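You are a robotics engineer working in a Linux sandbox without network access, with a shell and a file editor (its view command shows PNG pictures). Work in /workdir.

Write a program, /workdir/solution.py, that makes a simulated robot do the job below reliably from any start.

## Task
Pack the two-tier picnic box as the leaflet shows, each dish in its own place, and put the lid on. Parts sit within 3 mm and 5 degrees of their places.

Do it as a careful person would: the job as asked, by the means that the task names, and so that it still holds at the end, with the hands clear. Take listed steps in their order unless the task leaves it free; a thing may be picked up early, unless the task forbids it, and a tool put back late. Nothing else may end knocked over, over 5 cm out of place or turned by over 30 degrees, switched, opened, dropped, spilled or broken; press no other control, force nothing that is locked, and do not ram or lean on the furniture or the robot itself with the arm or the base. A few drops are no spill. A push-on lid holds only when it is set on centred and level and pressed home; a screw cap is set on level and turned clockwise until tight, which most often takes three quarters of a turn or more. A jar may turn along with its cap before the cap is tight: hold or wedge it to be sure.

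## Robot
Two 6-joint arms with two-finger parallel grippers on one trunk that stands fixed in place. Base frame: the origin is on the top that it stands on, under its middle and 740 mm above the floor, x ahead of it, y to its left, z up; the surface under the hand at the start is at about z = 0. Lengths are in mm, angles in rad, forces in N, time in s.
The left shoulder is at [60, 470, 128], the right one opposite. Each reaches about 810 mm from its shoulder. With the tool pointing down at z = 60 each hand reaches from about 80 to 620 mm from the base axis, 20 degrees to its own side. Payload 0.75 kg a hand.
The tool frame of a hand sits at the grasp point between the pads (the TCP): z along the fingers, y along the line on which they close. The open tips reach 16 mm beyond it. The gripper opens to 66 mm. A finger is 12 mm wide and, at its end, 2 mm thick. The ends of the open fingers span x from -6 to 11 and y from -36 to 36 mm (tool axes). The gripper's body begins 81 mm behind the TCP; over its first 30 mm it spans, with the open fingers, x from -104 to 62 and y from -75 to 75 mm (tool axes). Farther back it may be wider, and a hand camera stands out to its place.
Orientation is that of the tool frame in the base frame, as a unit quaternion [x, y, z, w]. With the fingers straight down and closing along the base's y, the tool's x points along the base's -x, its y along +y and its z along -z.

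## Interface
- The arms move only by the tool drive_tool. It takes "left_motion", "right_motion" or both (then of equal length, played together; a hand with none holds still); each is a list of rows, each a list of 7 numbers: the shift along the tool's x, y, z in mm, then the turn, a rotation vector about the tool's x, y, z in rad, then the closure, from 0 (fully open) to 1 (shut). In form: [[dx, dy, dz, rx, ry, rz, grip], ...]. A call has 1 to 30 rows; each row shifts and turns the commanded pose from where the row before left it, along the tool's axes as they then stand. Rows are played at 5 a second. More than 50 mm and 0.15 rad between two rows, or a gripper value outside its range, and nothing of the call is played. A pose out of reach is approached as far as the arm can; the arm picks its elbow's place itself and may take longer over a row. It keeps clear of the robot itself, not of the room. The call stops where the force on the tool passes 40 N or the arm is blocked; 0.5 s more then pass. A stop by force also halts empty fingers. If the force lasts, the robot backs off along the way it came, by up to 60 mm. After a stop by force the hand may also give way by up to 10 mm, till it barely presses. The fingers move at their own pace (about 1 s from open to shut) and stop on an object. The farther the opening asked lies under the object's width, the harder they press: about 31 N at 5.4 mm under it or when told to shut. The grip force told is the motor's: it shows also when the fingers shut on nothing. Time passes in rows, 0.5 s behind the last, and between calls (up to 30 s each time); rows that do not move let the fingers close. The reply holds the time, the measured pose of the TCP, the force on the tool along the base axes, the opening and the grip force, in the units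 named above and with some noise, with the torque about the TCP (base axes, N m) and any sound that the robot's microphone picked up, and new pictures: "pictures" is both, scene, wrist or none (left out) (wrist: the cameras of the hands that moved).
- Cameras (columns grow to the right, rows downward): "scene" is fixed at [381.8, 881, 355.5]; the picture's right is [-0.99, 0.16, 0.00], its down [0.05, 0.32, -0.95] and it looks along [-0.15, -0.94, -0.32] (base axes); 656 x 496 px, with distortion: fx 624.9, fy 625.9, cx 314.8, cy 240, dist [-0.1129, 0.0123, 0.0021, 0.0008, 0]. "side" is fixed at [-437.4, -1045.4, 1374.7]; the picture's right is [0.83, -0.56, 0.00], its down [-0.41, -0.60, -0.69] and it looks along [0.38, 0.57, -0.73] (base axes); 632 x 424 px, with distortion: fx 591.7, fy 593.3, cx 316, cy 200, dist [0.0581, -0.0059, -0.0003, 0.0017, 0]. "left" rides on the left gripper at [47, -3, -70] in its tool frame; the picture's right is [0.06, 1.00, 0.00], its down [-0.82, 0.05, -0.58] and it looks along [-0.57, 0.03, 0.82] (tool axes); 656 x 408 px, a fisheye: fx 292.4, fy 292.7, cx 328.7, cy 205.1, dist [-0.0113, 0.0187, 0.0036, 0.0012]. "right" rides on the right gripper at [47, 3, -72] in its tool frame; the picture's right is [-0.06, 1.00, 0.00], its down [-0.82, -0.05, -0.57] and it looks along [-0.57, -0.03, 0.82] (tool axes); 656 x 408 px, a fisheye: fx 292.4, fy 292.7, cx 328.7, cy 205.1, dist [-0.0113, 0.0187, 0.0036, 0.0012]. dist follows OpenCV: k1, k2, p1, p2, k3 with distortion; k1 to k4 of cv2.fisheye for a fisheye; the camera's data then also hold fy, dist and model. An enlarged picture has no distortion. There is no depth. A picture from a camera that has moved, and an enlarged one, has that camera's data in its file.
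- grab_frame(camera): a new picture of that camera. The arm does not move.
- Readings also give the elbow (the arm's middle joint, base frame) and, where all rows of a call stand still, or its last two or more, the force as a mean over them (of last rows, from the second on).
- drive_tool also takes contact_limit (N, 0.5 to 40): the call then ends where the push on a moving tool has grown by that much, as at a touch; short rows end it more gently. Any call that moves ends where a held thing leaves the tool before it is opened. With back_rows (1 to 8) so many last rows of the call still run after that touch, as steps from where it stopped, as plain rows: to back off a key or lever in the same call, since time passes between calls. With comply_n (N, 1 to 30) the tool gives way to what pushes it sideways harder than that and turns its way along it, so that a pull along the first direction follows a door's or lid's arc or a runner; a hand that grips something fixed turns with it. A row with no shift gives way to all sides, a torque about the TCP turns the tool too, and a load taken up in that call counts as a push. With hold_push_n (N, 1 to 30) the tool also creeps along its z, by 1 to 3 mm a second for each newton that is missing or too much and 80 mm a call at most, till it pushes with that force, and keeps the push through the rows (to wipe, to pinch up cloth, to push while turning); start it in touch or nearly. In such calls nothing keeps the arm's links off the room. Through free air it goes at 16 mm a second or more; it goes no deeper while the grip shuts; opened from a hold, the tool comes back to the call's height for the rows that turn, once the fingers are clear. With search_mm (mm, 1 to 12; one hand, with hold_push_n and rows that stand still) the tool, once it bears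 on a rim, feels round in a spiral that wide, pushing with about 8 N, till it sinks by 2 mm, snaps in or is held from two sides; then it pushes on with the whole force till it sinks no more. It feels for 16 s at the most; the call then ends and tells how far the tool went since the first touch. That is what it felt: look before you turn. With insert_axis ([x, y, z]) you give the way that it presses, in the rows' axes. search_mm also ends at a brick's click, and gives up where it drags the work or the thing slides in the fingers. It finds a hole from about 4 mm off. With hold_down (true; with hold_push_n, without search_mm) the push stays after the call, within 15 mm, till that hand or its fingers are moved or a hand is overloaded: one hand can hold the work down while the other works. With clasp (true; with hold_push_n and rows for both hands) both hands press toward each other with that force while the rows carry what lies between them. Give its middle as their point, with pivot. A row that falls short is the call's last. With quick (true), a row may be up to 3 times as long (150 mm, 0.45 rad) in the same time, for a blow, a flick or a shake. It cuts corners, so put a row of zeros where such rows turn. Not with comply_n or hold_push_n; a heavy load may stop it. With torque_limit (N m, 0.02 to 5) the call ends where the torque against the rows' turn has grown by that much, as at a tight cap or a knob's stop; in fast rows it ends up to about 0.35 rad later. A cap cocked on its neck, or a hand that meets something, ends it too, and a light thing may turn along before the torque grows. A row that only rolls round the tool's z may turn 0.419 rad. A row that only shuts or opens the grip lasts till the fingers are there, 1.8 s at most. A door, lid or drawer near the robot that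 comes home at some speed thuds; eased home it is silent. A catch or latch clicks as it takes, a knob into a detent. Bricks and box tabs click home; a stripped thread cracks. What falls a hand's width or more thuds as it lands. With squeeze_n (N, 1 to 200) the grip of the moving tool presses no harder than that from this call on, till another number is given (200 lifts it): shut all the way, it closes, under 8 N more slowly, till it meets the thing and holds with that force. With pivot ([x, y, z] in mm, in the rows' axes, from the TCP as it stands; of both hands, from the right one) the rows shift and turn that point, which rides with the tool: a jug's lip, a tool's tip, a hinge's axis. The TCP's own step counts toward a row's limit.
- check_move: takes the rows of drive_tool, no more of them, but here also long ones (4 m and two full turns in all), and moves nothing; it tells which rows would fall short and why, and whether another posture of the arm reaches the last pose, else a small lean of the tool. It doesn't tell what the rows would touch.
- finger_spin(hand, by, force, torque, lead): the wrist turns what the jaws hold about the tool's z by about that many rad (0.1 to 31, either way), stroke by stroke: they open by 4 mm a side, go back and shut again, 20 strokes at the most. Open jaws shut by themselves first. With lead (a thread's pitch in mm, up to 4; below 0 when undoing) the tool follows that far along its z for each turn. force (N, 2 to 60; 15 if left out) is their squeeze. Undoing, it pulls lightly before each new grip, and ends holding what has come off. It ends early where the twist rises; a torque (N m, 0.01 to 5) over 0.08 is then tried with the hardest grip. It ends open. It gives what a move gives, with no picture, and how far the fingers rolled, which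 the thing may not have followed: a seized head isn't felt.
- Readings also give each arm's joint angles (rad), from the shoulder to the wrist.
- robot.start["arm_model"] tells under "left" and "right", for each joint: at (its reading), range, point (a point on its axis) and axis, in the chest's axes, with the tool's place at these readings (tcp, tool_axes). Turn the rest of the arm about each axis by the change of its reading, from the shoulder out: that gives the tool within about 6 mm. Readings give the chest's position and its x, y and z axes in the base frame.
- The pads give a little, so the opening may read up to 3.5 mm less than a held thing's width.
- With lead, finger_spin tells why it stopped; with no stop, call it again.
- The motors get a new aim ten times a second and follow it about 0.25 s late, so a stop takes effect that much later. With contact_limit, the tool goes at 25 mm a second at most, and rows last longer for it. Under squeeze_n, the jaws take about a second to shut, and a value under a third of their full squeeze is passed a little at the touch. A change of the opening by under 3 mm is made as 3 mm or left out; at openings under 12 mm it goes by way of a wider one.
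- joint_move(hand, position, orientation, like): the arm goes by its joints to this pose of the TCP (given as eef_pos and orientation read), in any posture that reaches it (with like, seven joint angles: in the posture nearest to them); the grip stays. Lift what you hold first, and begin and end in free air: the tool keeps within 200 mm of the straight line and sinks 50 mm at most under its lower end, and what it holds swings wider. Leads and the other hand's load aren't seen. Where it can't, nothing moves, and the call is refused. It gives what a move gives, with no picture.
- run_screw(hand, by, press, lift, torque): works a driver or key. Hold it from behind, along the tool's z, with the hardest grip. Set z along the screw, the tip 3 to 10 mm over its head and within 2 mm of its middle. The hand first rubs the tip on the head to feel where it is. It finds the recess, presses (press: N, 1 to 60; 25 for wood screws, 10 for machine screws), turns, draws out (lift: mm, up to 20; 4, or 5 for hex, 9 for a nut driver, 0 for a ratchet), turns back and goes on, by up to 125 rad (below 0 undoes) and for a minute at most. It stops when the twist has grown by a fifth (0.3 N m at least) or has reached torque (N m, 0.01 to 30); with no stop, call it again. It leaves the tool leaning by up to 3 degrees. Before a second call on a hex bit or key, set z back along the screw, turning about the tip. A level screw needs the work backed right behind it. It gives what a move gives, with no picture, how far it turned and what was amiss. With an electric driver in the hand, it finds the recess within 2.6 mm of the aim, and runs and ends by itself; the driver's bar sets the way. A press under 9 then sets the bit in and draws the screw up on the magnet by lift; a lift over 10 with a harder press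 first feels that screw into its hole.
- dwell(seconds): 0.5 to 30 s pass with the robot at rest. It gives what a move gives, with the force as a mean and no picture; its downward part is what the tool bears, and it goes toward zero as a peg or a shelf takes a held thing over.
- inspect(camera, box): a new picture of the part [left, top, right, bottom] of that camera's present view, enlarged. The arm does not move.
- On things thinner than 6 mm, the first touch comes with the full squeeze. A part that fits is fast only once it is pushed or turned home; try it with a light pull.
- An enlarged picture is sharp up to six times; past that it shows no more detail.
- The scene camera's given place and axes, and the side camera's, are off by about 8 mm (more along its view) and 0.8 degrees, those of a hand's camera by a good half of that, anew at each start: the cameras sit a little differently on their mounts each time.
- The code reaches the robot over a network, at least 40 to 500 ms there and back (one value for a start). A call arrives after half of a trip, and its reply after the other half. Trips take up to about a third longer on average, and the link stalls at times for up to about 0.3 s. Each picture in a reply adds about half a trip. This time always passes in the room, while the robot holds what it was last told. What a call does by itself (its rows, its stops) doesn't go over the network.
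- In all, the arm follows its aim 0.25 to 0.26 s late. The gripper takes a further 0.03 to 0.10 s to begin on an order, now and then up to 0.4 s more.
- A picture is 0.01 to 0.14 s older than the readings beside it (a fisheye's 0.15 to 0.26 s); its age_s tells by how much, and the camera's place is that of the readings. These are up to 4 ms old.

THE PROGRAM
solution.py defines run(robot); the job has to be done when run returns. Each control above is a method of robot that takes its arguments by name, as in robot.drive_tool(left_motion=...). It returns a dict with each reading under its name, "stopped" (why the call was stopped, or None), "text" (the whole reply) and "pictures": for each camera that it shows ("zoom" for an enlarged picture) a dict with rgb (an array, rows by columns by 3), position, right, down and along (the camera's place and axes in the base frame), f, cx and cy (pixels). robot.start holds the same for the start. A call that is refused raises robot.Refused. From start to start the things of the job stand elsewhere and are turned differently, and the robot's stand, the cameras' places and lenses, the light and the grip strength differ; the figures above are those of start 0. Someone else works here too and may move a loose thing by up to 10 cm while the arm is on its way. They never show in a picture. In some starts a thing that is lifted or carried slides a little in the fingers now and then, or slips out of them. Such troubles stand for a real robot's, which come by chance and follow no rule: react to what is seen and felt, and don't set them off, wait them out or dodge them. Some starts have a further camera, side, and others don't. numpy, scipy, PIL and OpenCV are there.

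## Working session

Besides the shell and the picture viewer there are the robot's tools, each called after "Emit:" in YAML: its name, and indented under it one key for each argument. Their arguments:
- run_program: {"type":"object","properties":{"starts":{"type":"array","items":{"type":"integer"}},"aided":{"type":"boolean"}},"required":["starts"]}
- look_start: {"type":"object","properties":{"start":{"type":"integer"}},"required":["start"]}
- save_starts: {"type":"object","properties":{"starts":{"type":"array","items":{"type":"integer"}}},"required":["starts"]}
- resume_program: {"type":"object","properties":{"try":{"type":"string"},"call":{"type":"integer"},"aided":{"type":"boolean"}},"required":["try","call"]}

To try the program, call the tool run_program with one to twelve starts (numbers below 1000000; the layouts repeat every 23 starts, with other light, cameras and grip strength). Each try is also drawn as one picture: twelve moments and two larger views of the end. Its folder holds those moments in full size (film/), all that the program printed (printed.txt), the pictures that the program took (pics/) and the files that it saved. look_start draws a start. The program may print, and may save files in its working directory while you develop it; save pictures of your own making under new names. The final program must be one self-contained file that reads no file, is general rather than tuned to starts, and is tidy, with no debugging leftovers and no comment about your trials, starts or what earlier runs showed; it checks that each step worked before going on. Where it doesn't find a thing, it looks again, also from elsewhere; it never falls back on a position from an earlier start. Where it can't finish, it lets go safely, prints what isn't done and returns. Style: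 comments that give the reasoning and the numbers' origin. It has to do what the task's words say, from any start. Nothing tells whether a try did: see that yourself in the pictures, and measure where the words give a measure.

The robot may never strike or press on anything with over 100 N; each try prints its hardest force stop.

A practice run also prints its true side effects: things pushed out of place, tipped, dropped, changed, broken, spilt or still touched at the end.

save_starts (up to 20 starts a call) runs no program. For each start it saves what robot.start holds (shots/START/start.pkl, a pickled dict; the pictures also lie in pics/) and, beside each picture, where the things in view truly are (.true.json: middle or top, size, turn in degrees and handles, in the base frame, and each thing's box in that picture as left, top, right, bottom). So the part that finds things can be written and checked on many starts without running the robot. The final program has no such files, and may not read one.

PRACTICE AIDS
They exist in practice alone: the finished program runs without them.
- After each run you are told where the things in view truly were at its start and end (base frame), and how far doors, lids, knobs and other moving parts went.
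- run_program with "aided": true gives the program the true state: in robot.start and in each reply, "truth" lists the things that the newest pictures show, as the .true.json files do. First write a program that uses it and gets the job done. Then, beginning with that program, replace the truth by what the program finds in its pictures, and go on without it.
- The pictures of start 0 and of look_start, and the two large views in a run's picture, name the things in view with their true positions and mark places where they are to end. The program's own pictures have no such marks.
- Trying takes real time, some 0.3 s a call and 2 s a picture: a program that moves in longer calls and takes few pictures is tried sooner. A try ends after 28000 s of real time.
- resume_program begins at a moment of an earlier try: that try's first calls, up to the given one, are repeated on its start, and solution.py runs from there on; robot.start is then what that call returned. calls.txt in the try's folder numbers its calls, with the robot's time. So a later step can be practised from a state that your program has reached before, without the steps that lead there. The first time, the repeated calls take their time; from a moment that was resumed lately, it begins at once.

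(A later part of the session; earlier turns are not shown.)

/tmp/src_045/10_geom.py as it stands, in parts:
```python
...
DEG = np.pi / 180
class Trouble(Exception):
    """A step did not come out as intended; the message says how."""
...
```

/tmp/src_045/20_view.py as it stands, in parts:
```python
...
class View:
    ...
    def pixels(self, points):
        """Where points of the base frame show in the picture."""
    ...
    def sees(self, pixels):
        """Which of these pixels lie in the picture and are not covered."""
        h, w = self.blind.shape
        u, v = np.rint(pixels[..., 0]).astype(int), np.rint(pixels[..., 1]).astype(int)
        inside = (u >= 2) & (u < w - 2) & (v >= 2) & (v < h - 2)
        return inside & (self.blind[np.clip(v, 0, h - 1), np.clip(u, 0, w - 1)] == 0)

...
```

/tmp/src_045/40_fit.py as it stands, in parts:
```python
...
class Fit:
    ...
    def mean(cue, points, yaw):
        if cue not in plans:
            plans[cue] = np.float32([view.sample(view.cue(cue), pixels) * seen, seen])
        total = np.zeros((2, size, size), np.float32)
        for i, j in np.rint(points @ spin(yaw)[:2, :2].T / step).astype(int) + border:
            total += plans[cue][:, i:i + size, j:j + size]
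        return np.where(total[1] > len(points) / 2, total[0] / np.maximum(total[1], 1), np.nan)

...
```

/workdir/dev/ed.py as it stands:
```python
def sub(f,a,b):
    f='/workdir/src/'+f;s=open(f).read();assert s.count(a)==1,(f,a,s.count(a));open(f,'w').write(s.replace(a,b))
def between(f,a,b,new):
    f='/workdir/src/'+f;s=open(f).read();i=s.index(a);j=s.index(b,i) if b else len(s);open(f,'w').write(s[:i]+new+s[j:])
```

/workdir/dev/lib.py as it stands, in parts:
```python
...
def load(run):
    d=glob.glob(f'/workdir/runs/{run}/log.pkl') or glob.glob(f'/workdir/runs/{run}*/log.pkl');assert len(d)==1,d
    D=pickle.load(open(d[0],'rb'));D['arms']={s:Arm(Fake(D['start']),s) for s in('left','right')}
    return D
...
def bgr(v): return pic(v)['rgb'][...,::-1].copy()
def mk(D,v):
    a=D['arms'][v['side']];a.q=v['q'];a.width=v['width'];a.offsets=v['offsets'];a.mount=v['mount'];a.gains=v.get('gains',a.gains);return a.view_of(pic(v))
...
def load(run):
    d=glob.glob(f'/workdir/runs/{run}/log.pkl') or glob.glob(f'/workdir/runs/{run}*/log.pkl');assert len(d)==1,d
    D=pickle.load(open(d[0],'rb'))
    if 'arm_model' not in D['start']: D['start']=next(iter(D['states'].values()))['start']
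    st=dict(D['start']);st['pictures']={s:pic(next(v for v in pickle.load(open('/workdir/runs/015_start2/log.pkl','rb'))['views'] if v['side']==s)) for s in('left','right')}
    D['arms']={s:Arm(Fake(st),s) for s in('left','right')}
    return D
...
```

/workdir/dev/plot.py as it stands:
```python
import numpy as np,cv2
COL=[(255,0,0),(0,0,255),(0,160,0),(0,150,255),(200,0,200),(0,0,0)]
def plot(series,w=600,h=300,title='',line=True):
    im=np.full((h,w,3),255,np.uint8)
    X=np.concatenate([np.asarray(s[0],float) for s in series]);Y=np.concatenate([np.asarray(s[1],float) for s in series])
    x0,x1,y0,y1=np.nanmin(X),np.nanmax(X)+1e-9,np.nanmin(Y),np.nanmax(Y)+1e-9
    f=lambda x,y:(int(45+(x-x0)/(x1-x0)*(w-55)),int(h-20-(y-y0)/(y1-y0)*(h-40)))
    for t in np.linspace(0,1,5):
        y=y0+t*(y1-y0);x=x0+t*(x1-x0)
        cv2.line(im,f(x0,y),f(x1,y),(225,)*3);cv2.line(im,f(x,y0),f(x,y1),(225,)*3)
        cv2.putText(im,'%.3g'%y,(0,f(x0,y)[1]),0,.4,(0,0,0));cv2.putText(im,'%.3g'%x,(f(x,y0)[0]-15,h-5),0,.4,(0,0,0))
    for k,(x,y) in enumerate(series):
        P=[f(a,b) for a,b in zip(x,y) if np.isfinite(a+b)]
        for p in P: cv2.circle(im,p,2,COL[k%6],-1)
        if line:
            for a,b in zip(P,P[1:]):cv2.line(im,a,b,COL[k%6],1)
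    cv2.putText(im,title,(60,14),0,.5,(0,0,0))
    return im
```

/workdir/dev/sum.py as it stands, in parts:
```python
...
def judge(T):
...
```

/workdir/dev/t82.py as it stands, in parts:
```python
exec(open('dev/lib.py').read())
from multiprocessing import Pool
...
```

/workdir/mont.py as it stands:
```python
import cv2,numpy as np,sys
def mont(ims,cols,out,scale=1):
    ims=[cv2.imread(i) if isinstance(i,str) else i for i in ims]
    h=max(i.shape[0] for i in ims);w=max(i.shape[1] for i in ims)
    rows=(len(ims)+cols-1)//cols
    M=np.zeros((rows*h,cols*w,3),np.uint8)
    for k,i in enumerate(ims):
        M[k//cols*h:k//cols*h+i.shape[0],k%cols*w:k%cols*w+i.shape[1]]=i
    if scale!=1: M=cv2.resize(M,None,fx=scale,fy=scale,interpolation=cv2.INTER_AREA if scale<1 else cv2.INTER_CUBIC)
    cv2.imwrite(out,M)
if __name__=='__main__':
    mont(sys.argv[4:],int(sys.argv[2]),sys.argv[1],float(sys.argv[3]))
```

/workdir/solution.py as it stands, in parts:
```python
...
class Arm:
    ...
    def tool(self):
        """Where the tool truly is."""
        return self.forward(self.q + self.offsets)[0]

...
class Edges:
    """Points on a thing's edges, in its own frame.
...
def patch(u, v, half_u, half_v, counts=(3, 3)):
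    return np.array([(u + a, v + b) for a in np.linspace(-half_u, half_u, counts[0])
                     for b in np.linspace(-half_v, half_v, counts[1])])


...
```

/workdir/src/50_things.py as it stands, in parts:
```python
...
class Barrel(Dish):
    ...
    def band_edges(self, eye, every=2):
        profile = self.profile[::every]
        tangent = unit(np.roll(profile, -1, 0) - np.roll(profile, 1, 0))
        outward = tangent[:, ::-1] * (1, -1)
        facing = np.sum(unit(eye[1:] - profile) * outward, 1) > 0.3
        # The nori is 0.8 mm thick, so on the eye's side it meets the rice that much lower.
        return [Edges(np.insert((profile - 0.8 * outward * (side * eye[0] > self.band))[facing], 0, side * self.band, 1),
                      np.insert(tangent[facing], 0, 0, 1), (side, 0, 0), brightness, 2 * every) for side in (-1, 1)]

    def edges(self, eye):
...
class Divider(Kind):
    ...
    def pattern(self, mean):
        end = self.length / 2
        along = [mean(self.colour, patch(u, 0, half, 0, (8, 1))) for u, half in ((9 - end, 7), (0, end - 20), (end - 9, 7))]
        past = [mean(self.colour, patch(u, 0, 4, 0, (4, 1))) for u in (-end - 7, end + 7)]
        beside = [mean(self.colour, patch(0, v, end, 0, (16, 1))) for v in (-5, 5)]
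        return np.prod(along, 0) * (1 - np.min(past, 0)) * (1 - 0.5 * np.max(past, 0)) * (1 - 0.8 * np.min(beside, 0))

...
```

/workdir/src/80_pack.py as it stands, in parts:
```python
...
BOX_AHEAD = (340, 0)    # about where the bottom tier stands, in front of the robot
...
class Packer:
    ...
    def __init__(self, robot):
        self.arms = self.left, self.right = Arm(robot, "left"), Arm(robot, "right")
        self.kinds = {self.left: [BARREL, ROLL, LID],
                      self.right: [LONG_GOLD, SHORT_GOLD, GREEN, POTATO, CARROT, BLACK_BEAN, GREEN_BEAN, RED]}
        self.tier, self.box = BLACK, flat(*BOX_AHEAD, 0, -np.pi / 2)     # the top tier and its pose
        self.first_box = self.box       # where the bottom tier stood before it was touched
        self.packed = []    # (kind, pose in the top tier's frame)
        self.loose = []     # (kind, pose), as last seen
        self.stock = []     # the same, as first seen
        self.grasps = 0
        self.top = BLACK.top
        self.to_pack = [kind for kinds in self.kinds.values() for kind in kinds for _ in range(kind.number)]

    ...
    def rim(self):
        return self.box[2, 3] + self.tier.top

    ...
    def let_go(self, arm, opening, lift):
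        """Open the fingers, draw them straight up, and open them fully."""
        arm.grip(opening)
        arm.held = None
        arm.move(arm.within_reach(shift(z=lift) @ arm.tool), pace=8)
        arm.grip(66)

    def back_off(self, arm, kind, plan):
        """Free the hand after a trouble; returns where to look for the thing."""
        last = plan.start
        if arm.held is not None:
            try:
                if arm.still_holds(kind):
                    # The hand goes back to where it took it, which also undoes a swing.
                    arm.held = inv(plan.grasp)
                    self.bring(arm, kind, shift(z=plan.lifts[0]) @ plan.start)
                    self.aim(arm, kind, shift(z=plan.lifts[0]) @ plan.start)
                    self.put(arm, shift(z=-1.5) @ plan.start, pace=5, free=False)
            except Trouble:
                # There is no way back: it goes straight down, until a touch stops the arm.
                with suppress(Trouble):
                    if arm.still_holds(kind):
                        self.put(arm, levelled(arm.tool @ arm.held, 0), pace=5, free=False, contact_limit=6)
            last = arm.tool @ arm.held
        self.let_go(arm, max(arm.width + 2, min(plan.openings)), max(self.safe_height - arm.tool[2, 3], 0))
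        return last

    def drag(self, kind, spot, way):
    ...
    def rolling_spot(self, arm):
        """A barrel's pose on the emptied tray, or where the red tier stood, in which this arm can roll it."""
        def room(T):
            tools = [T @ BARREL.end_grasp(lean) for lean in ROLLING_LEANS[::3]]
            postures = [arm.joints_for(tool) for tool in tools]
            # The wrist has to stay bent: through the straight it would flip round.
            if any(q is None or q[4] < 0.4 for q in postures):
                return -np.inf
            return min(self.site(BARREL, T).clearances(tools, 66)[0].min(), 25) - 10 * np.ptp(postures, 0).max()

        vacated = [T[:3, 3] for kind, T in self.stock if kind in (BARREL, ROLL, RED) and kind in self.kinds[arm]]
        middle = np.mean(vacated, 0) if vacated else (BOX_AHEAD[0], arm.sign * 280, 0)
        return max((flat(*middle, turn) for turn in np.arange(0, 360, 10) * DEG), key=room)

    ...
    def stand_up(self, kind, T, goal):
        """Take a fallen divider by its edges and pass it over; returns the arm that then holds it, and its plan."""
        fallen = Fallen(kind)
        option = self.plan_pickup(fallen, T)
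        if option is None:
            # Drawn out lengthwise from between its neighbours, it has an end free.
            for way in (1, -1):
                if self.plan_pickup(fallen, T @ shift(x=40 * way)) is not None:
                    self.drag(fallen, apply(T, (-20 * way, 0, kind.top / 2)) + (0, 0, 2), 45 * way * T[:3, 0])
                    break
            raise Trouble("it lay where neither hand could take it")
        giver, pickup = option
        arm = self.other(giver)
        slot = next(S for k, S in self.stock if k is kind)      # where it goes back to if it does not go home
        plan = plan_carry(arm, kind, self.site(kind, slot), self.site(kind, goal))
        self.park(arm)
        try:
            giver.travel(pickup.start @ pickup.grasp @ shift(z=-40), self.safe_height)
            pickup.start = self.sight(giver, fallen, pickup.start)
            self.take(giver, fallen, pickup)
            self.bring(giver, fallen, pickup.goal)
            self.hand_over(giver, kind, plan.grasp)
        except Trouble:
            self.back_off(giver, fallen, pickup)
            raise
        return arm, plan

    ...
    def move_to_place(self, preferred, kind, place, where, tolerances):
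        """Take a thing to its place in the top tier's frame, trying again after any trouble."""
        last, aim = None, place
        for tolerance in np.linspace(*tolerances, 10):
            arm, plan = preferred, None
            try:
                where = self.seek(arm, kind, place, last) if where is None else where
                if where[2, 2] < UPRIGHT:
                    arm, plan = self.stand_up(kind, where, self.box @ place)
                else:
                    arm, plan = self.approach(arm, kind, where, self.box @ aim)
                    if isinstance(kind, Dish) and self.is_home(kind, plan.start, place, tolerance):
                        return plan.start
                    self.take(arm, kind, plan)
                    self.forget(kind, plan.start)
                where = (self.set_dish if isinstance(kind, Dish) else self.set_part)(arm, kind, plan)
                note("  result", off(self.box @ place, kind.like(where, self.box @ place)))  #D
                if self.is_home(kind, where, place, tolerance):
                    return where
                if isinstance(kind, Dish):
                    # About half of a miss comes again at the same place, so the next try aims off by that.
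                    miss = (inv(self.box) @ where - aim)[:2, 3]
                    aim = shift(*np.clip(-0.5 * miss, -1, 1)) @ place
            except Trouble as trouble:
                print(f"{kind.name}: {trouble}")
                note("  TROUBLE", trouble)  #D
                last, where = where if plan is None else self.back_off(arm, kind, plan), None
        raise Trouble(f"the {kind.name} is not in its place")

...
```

View /workdir/runs/046_start68/film.png

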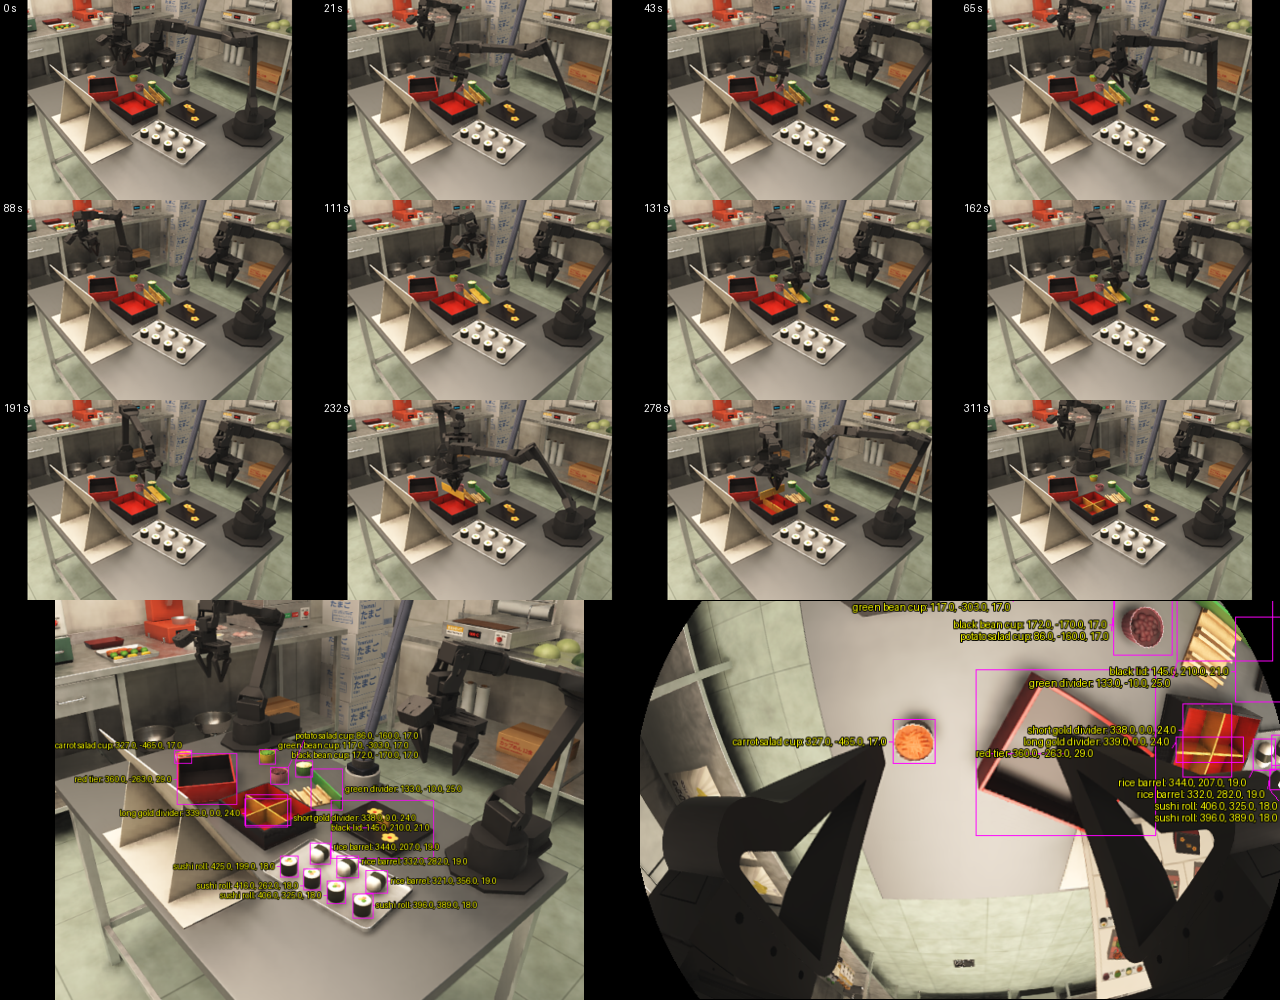

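```bash
cd /workdir && cat src/10_geom.py src/60_calibrate.py; grep -c '#D' src/*; python3 -m pyflakes --version; python3 -m pycodestyle --version
```

```text
from contextlib import suppress
from copy import copy
from dataclasses import dataclass
from itertools import product

import cv2
import numpy as np
from scipy.ndimage import map_coordinates
from scipy.optimize import least_squares
from scipy.spatial.transform import Rotation

DEG = np.pi / 180


class Trouble(Exception):
    """A step did not come out as intended; the message says how."""


# ---------------------------------------------------------------------------
# Poses are 4 x 4 matrices; lengths are in mm, angles in rad.
# ---------------------------------------------------------------------------

def pose(position=(0, 0, 0), turn=(0, 0, 0)):
    """The pose with this origin and this rotation vector."""
    T = np.eye(4)
    T[:3, :3] = cv2.Rodrigues(np.asarray(turn, float))[0]
    T[:3, 3] = position
    return T


def shift(x=0, y=0, z=0):
    return pose((x, y, z))


def spin(yaw):
    return pose(turn=(0, 0, yaw))


def flat(x, y, z, yaw):
    return pose((x, y, z), (0, 0, yaw))


def inv(T):
    return np.linalg.inv(T)


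def apply(T, points):
    return np.asarray(points, float) @ T[:3, :3].T + T[:3, 3]


def twist(T):
    """Origin and rotation vector of a pose as six numbers."""
    return np.r_[T[:3, 3], Rotation.from_matrix(T[:3, :3]).as_rotvec()]


def yaw_of(T):
    return np.arctan2(T[1, 0], T[0, 0])


def levelled(T, z):
    return flat(T[0, 3], T[1, 3], z, yaw_of(T))


def raised(T, z):
    """T, lifted to the height z if it lies lower."""
    return shift(z=max(z - T[2, 3], 0)) @ T


def apart(A, B):
    """The distance between two poses as seen from above."""
    return np.linalg.norm(A[:2, 3] - B[:2, 3])


def wrap(angle, period=2 * np.pi):
    return (angle + period / 2) % period - period / 2


def unit(v):
    return v / (np.linalg.norm(v, axis=-1, keepdims=True) + 1e-12)


def between(A, B, share):
    """The pose that lies this share of the straight way from A to B."""
    step = twist(inv(A) @ B) * share
    return A @ pose(step[:3], step[3:])


def hand(yaw, lean=0.0, cant=0.0):
    """A tool that points down, its camera looking along the heading yaw.

    lean swings the fingertips forward about the line on which they close;
    cant swings them to the left of the heading.
    """
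    return (spin(yaw) @ pose(turn=(0, np.pi, 0)) @ pose(turn=(0, -lean, 0))
            @ pose(turn=(-cant, 0, 0)))


# ---------------------------------------------------------------------------
# Calibration
# ---------------------------------------------------------------------------

CAMERA_IN_TOOL = (47, 0, -72)


def aim_camera(target, heading, distance, dip, lean=0.0, cant=0.0):
    """The tool's pose that has the camera this far from the target, looking down by dip."""
    T = hand(heading, lean, cant)
    sight = np.array([np.cos(heading) * np.cos(dip), np.sin(heading) * np.cos(dip), -np.sin(dip)])
    return shift(*(np.array(target) - distance * sight - apply(T, CAMERA_IN_TOOL))) @ T


# Heading (toward the other arm), distance, dip, lean and cant of the views. The
# turns and leans are what tells the joints' errors apart.
CALIBRATION_VIEWS = [(0, 210, 62, 0, 0), (-25, 190, 58, 5, 15), (45, 170, 60, 0, -10),
                     (90, 200, 58, 15, 0), (130, 210, 58, 0, -15), (90, 170, 70, -8, 12),
                     (60, 250, 48, 25, 0), (30, 190, 72, -10, 10)]
# How far off the joints' zeros (rad) and the camera's mount (mm, rad) tend to be:
# the 2 to 6 degrees by which the tool is misread come from the wrist.
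CALIBRATION_DOUBT = np.array([0.02, 0.01, 0.01, 0.05, 0.05, 0.05, 4, 4, 7, 0.008, 0.008, 0.008])


def solve_calibration(arms, sightings):
    """Fit the arms' errors so that all sightings (arm, view, fit) show the tier in one place.

    Returns that place, each arm's errors, and by how many standard deviations each sighting disagrees.
    """
    # Edges are found to about 0.3 pixels; 0.2 mm and 0.5 mrad stay unexplained in any case.
    floor = np.diag([0.2] * 3 + [5e-4] * 3) ** 2
    weights = [np.linalg.cholesky(inv(0.3 ** 2 * f.covariance + floor)).T for _, _, f in sightings]
    in_camera = [inv(view.pose) @ f.pose for _, view, f in sightings]

    def unpack(x):
        errors = x[3:].reshape(len(arms), -1) * CALIBRATION_DOUBT
        return flat(x[0], x[1], 0, x[2]), {arm: (e[:6], pose(e[6:9], e[9:])) for arm, e in zip(arms, errors)}

    def misses(x):
        tier, errors = unpack(x)
        return np.concatenate([x[3:]] + [
            weight @ twist(inv(arm.true_camera(view.q, view.stated, *errors[arm]) @ seen) @ tier)
            for (arm, view, _), weight, seen in zip(sightings, weights, in_camera)])

    first = sightings[0][2].pose
    solution = least_squares(misses, np.r_[first[:2, 3], yaw_of(first), np.zeros(12 * len(arms))],
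                             x_scale="jac", max_nfev=30)
    return *unpack(solution.x), np.sqrt(np.mean(solution.fun[12 * len(arms):].reshape(-1, 6) ** 2, 1))


def sight_tier(arm, tier):
    """Picture the empty black tier, at about this pose, from several sides; returns the sightings."""
    sightings, centre = [], tier[:2, 3]
    for heading, distance, dip, lean, cant in CALIBRATION_VIEWS:
        T = aim_camera((*centre, BLACK.top), -arm.sign * heading * DEG, distance, dip * DEG,
                       lean * DEG, -arm.sign * cant * DEG)
        if arm.joints_for(T) is None:
            continue
        with suppress(Trouble):
            arm.move(T, rest=2)
            view = arm.look()
            found = max((fit([view], BLACK.edges, BLACK.like(guess, tier), ANYHOW, slack=15)
                         for guess in search(view, BLACK, 0, centre, 140) + [tier]), key=lambda found: found.count)
            if found.count > 70 and found.share > 0.85:
                sightings.append((arm, view, found))
                tier = levelled(found.pose, 0)
                # Until it is calibrated, a camera misplaces things by up to 40 mm.
                if np.linalg.norm(tier[:2, 3] - centre) > 50:
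                    centre = tier[:2, 3]
    return sightings
src/10_geom.py:0
src/20_view.py:0
src/30_arm.py:1
src/40_fit.py:0
src/50_things.py:1
src/60_calibrate.py:0
src/70_plan.py:1
src/80_pack.py:28
src/90_run.py:2
python3.13: No module named pyflakes
python3.13: No module named pycodestyle
```

```bash
cd /workdir && ls shots | tr '\n' ' '; ls shots/5/pics; python3 -c "
import json;d=json.load(open('shots/5/pics/000_scene.true.json'));print(json.dumps(d)[:700])"; python3 - <<'E'
exec(open('dev/lib.py').read())
ims=[]
for d in sorted(glob.glob('runs/045*'))+sorted(glob.glob('runs/036*')):
    D=load(d.split('/')[-1]);v=[v for v in D['views'] if v['side']=='left'][0];l=[u for u in D['views'] if u['side']=='left'][-1]
    v['offsets'],v['mount']=l['offsets'],l['mount'];w=mk(D,v);fb=D['states']['ready']['packer']['first_box']
    ims.append((d,bgr(v)))
mont([cv2.putText(im[120:400,100:560].copy(),d[-2:],(5,25),0,.8,(255,255,0),2) for d,im in ims],6,'v/a.png',0.72)
E
```

```text
0 1 10 11 12 13 14 15 16 17 18 19 2 20 21 22 3 4 5 6 7 8 9 000_left.json
000_left.png
000_left.true.json
000_right.json
000_right.png
000_right.true.json
000_scene.json
000_scene.png
000_scene.true.json
000_side.json
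000_side.png
000_side.true.json
{"time_s": 0.0, "things": [{"name": "red tier", "centre": [349.0, -257.0, 29.0], "size": [196.0, 156.0, 58.0], "yaw": -75.0, "tilt": 0, "foot_top_z": [0.0, 58.0], "box": [306, 179, 378, 228]}, {"name": "black lid", "centre": [122.0, 248.0, 21.0], "size": [196.0, 156.0, 42.0], "yaw": -99.0, "tilt": 0, "foot_top_z": [0.0, 42.0], "box": [283, 292, 419, 363]}, {"name": "long gold divider", "centre": [175.0, 25.0, 25.0], "size": [185.0, 4.0, 38.0], "yaw": -97.0, "tilt": 0, "foot_top_z": [6.0, 44.0], "box": [354, 237, 390, 284]}, {"name": "short gold divider", "centre": [215.0, 20.0, 25.0], "size": [145.0, 4.0, 38.0], "yaw": -97.0, "tilt": 0, "foot_top_z": [6.0, 44.0], "box": [354, 236, 370, 260]}
```

View /workdir/v/a.png

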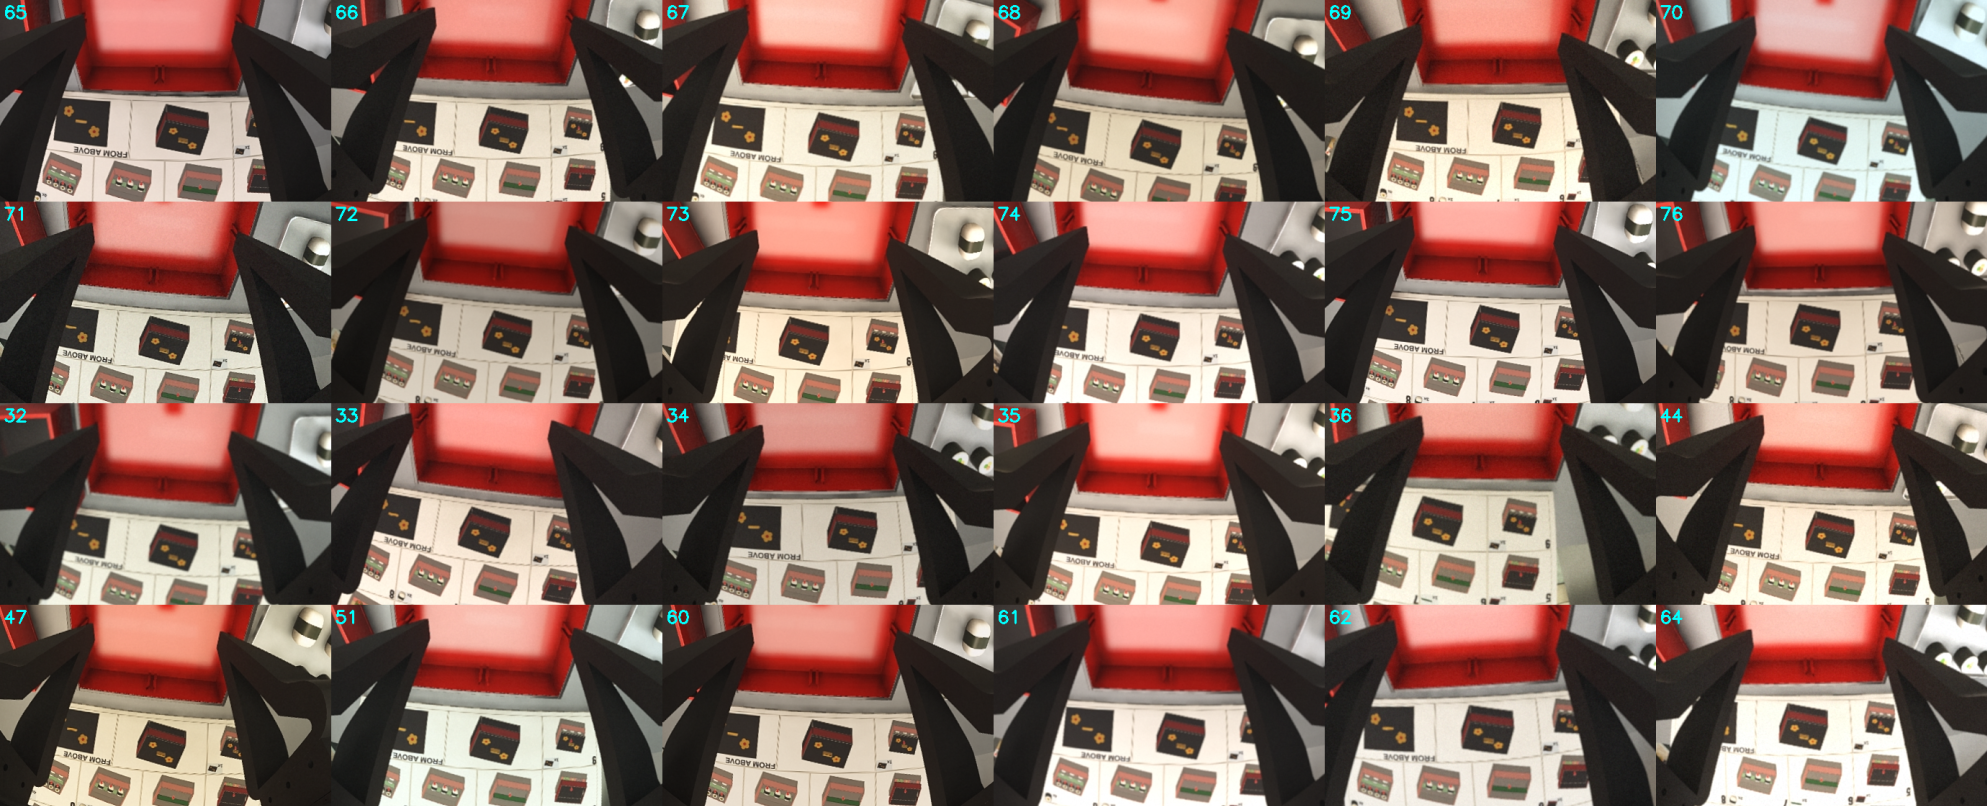

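```bash
cd /workdir && python3 - <<'E'
exec(open('dev/lib.py').read())
ims=[]
for d in sorted(glob.glob('runs/045*'))+sorted(glob.glob('runs/036*')):
    D=load(d.split('/')[-1]);best=None
    # leaflet plane: foot at x=490, leaning back 25 deg
    u,s=np.meshgrid(np.linspace(-40,-260,220),np.linspace(330,150,180))
    P=np.stack([490+s*np.sin(25*DEG),u,s*np.cos(25*DEG)],-1)
    for v in D['views']:
        if v['picture'].get('model')!='fisheye' or v['held'] is not None: continue
        c=v['pose'][:3,3]
        if c[0]<200 or v['pose'][0,2]<0.5: continue
        w=mk(D,v);px=w.pixels(P);sc=w.sees(px).mean()
        if best is None or sc>best[0]: best=(sc,px,v)
    im=cv2.remap(bgr(best[2]),best[1][...,0].astype('f'),best[1][...,1].astype('f'),1)
    ims.append(cv2.putText(im,d[-2:],(5,20),0,.6,(255,0,0),2))
mont(ims,8,'v/a.png',1.1)
E
```

```text
(no output)
```

View /workdir/v/a.png

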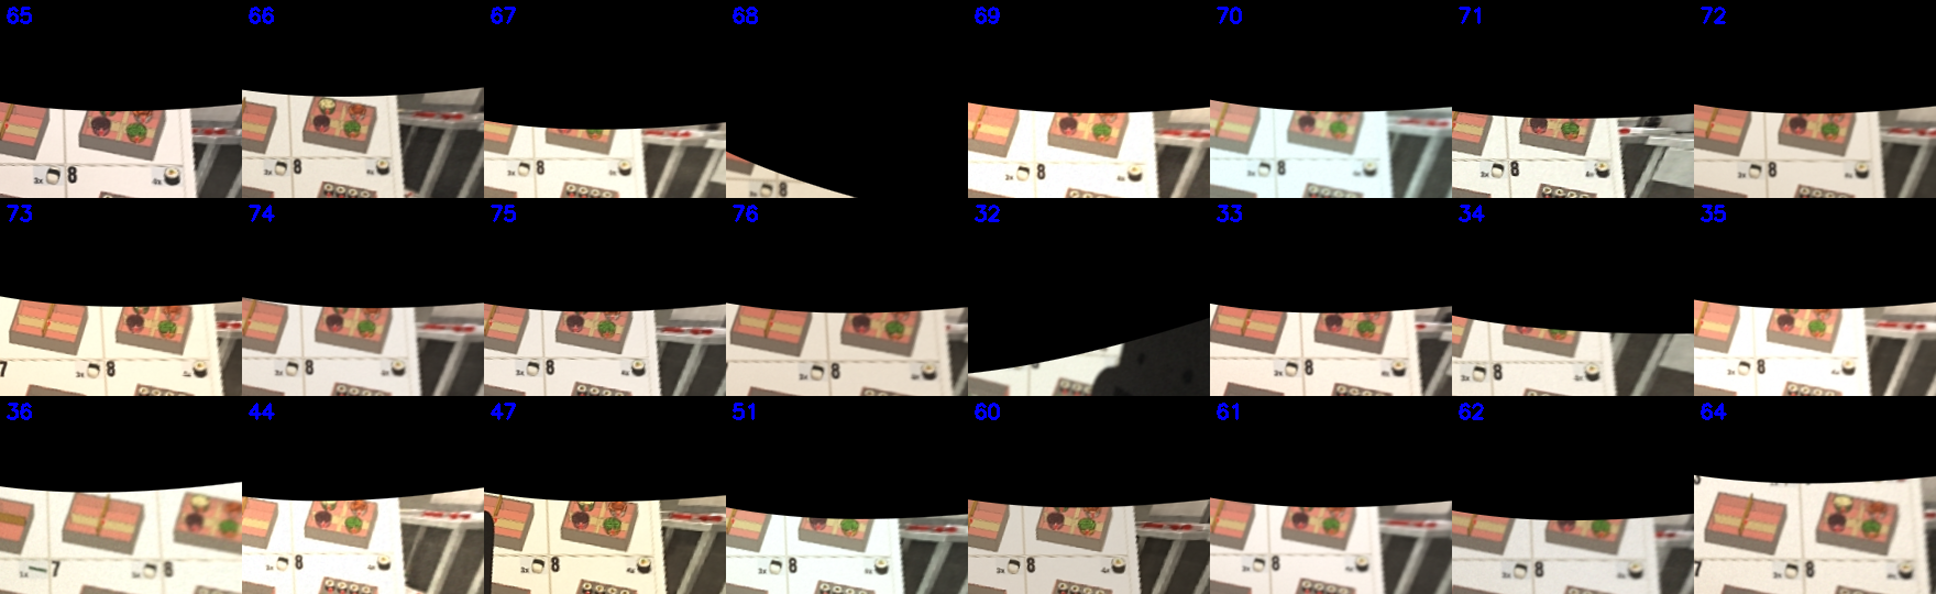

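```bash
cd /workdir && python3 - <<'E'
import sys;sys.path.insert(0,'dev')
from ed import *
sub('10_geom.py','''from contextlib import suppress
''','''"""Pack the two-tier picnic box as its leaflet shows, and put the lid on.

1. Calibrate. The motors misread the tool's pose by degrees, so each hand camera
   pictures the empty black tier from several sides, and the arm's errors are
   fitted until all pictures agree on where that stands.
2. Take stock. Things are found by their colours, and then measured by fitting
   their edges to the picture.
3. Pack, in the leaflet's order. Each thing is measured again just before it is
   taken, in the fingers, and once it has been let go. While a divider, the red
   tier or the lid goes in, the idle hand's camera watches it against the rim.
4. Check each tier's dishes, and set right any that are off, before covering them.

A step that does not come out as intended raises Trouble. The hand then frees
itself, and the thing is sought and tried again.
"""

from contextlib import suppress
''')
sub('80_pack.py','''        slot = next(S for k, S in self.stock if k is kind)      # where it goes back to if it does not go home
''','''        slot = next((S for k, S in self.stock if k is kind), goal)      # where it is left if it does not go home
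''')
sub('80_pack.py','''(BOX_AHEAD[0], arm.sign * 280, 0)''','''(self.box[0, 3], arm.sign * 280, 0)''')
sub('80_pack.py','''                    # About half of a miss comes again at the same place, so the next try aims off by that.
''','''                    # A miss is part scatter, part the arm's error at this place, so the next try aims off by half.
''')
sub('80_pack.py','''        self.let_go(arm, max(arm.width + 2, min(plan.openings)), max(self.safe_height - arm.tool[2, 3], 0))
        return last
''','''        for _ in range(3):      # fingers that are wedged may be stopped at first
            with suppress(Trouble):
                self.let_go(arm, max(arm.width + 2, min(plan.openings)), max(self.safe_height - arm.tool[2, 3], 0))
                return last
        raise Trouble(f"the {arm.side} hand does not come free")
''')
E
cat > final.sh <<'E'
#!/bin/sh
cd /workdir
cat src/[1-9]*.py | grep -v '#D$' > solution.py && python3 -m py_compile solution.py && wc -l solution.py && python3 dev/lint.py
E
chmod +x final.sh
cat > dev/lint.py <<'E'
import ast,re,builtins,symtable,collections
s=open('/workdir/solution.py').read();t=ast.parse(s)
for i,l in enumerate(s.split('\n'),1):
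    if len(l)>120: print('long',i,len(l))
    if l!=l.rstrip(): print('trailing',i)
words=collections.Counter(re.findall(r'[A-Za-z_]\w*',re.sub(r'""".*?"""|#[^\n]*','',s,flags=re.S)))
defs=set()
for n in ast.walk(t):
    if isinstance(n,(ast.FunctionDef,ast.ClassDef)): defs.add(n.name)
    if isinstance(n,ast.Name) and isinstance(n.ctx,ast.Store): defs.add(n.id)
    if isinstance(n,ast.Attribute) and isinstance(n.ctx,ast.Store): defs.add(n.attr)
    if isinstance(n,ast.alias): defs.add(n.asname or n.name)
print('used once:',sorted(d for d in defs if words[d]<2))
loads={n.attr for n in ast.walk(t) if isinstance(n,ast.Attribute) and isinstance(n.ctx,ast.Load)}
print('attrs never read:',{n.attr for n in ast.walk(t) if isinstance(n,ast.Attribute) and isinstance(n.ctx,ast.Store)}-loads)
top=symtable.symtable(s,'s','exec');G={x.get_name() for x in top.get_symbols() if x.is_assigned() or x.is_imported() or x.is_namespace()}
def walk(tb):
    for x in tb.get_symbols():
        if x.is_global() and x.is_referenced() and x.get_name() not in G and not hasattr(builtins,x.get_name()): print('undefined',x.get_name(),tb.get_name())
    for c in tb.get_children(): walk(c)
walk(top)
for f in ast.walk(t):
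    if isinstance(f,ast.FunctionDef):
        used={n.id for n in ast.walk(f) if isinstance(n,ast.Name) and isinstance(n.ctx,ast.Load)}
        un={n.id for n in ast.walk(f) if isinstance(n,ast.Name) and isinstance(n.ctx,ast.Store)}-used-{'_'}
        ua={a.arg for a in f.args.args}-used-{'self','r','g','b','eye'}
        if un or ua: print('unused in',f.name,un,ua)
E
./final.sh; grep -n -i 'trial\|debug\|truth\|start [0-9]\|earlier run' solution.py
```

```text
1983 solution.py
long 956 121
long 994 124
used once: []
attrs never read: set()
```

```bash
cd /workdir && python3 - <<'E'
import sys;sys.path.insert(0,'dev')
from ed import *
sub('50_things.py','''        return [Edges(np.insert((profile - 0.8 * outward * (side * eye[0] > self.band))[facing], 0, side * self.band, 1),
                      np.insert(tangent[facing], 0, 0, 1), (side, 0, 0), brightness, 2 * every) for side in (-1, 1)]
''','''        rims = {side: profile - 0.8 * outward * (side * eye[0] > self.band) for side in (-1, 1)}
        return [Edges(np.insert(rim[facing], 0, side * self.band, 1), np.insert(tangent[facing], 0, 0, 1),
                      (side, 0, 0), brightness, 2 * every) for side, rim in rims.items()]
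''')
sub('50_things.py','''        along = [mean(self.colour, patch(u, 0, half, 0, (8, 1))) for u, half in ((9 - end, 7), (0, end - 20), (end - 9, 7))]
''','''        along = [mean(self.colour, patch(u, 0, half, 0, (8, 1)))
                 for u, half in ((9 - end, 7), (0, end - 20), (end - 9, 7))]
''')
E
./final.sh; rm -rf /tmp/src_047; cp -r src /tmp/src_047; cp solution.py /tmp/solution_047.py
cat > dev/judge.py <<'E'
"""usage: judge.py < text with 'truly, at the end' lines"""
E
ls runs/045_start65; head -c 600 runs/045_start65/printed.txt
```

```text
1985 solution.py
used once: []
attrs never read: set()
calls.txt
film
film.png
log.pkl
notes.txt
pics
printed.txt
solution.py
The box is packed and its lid is on.
```

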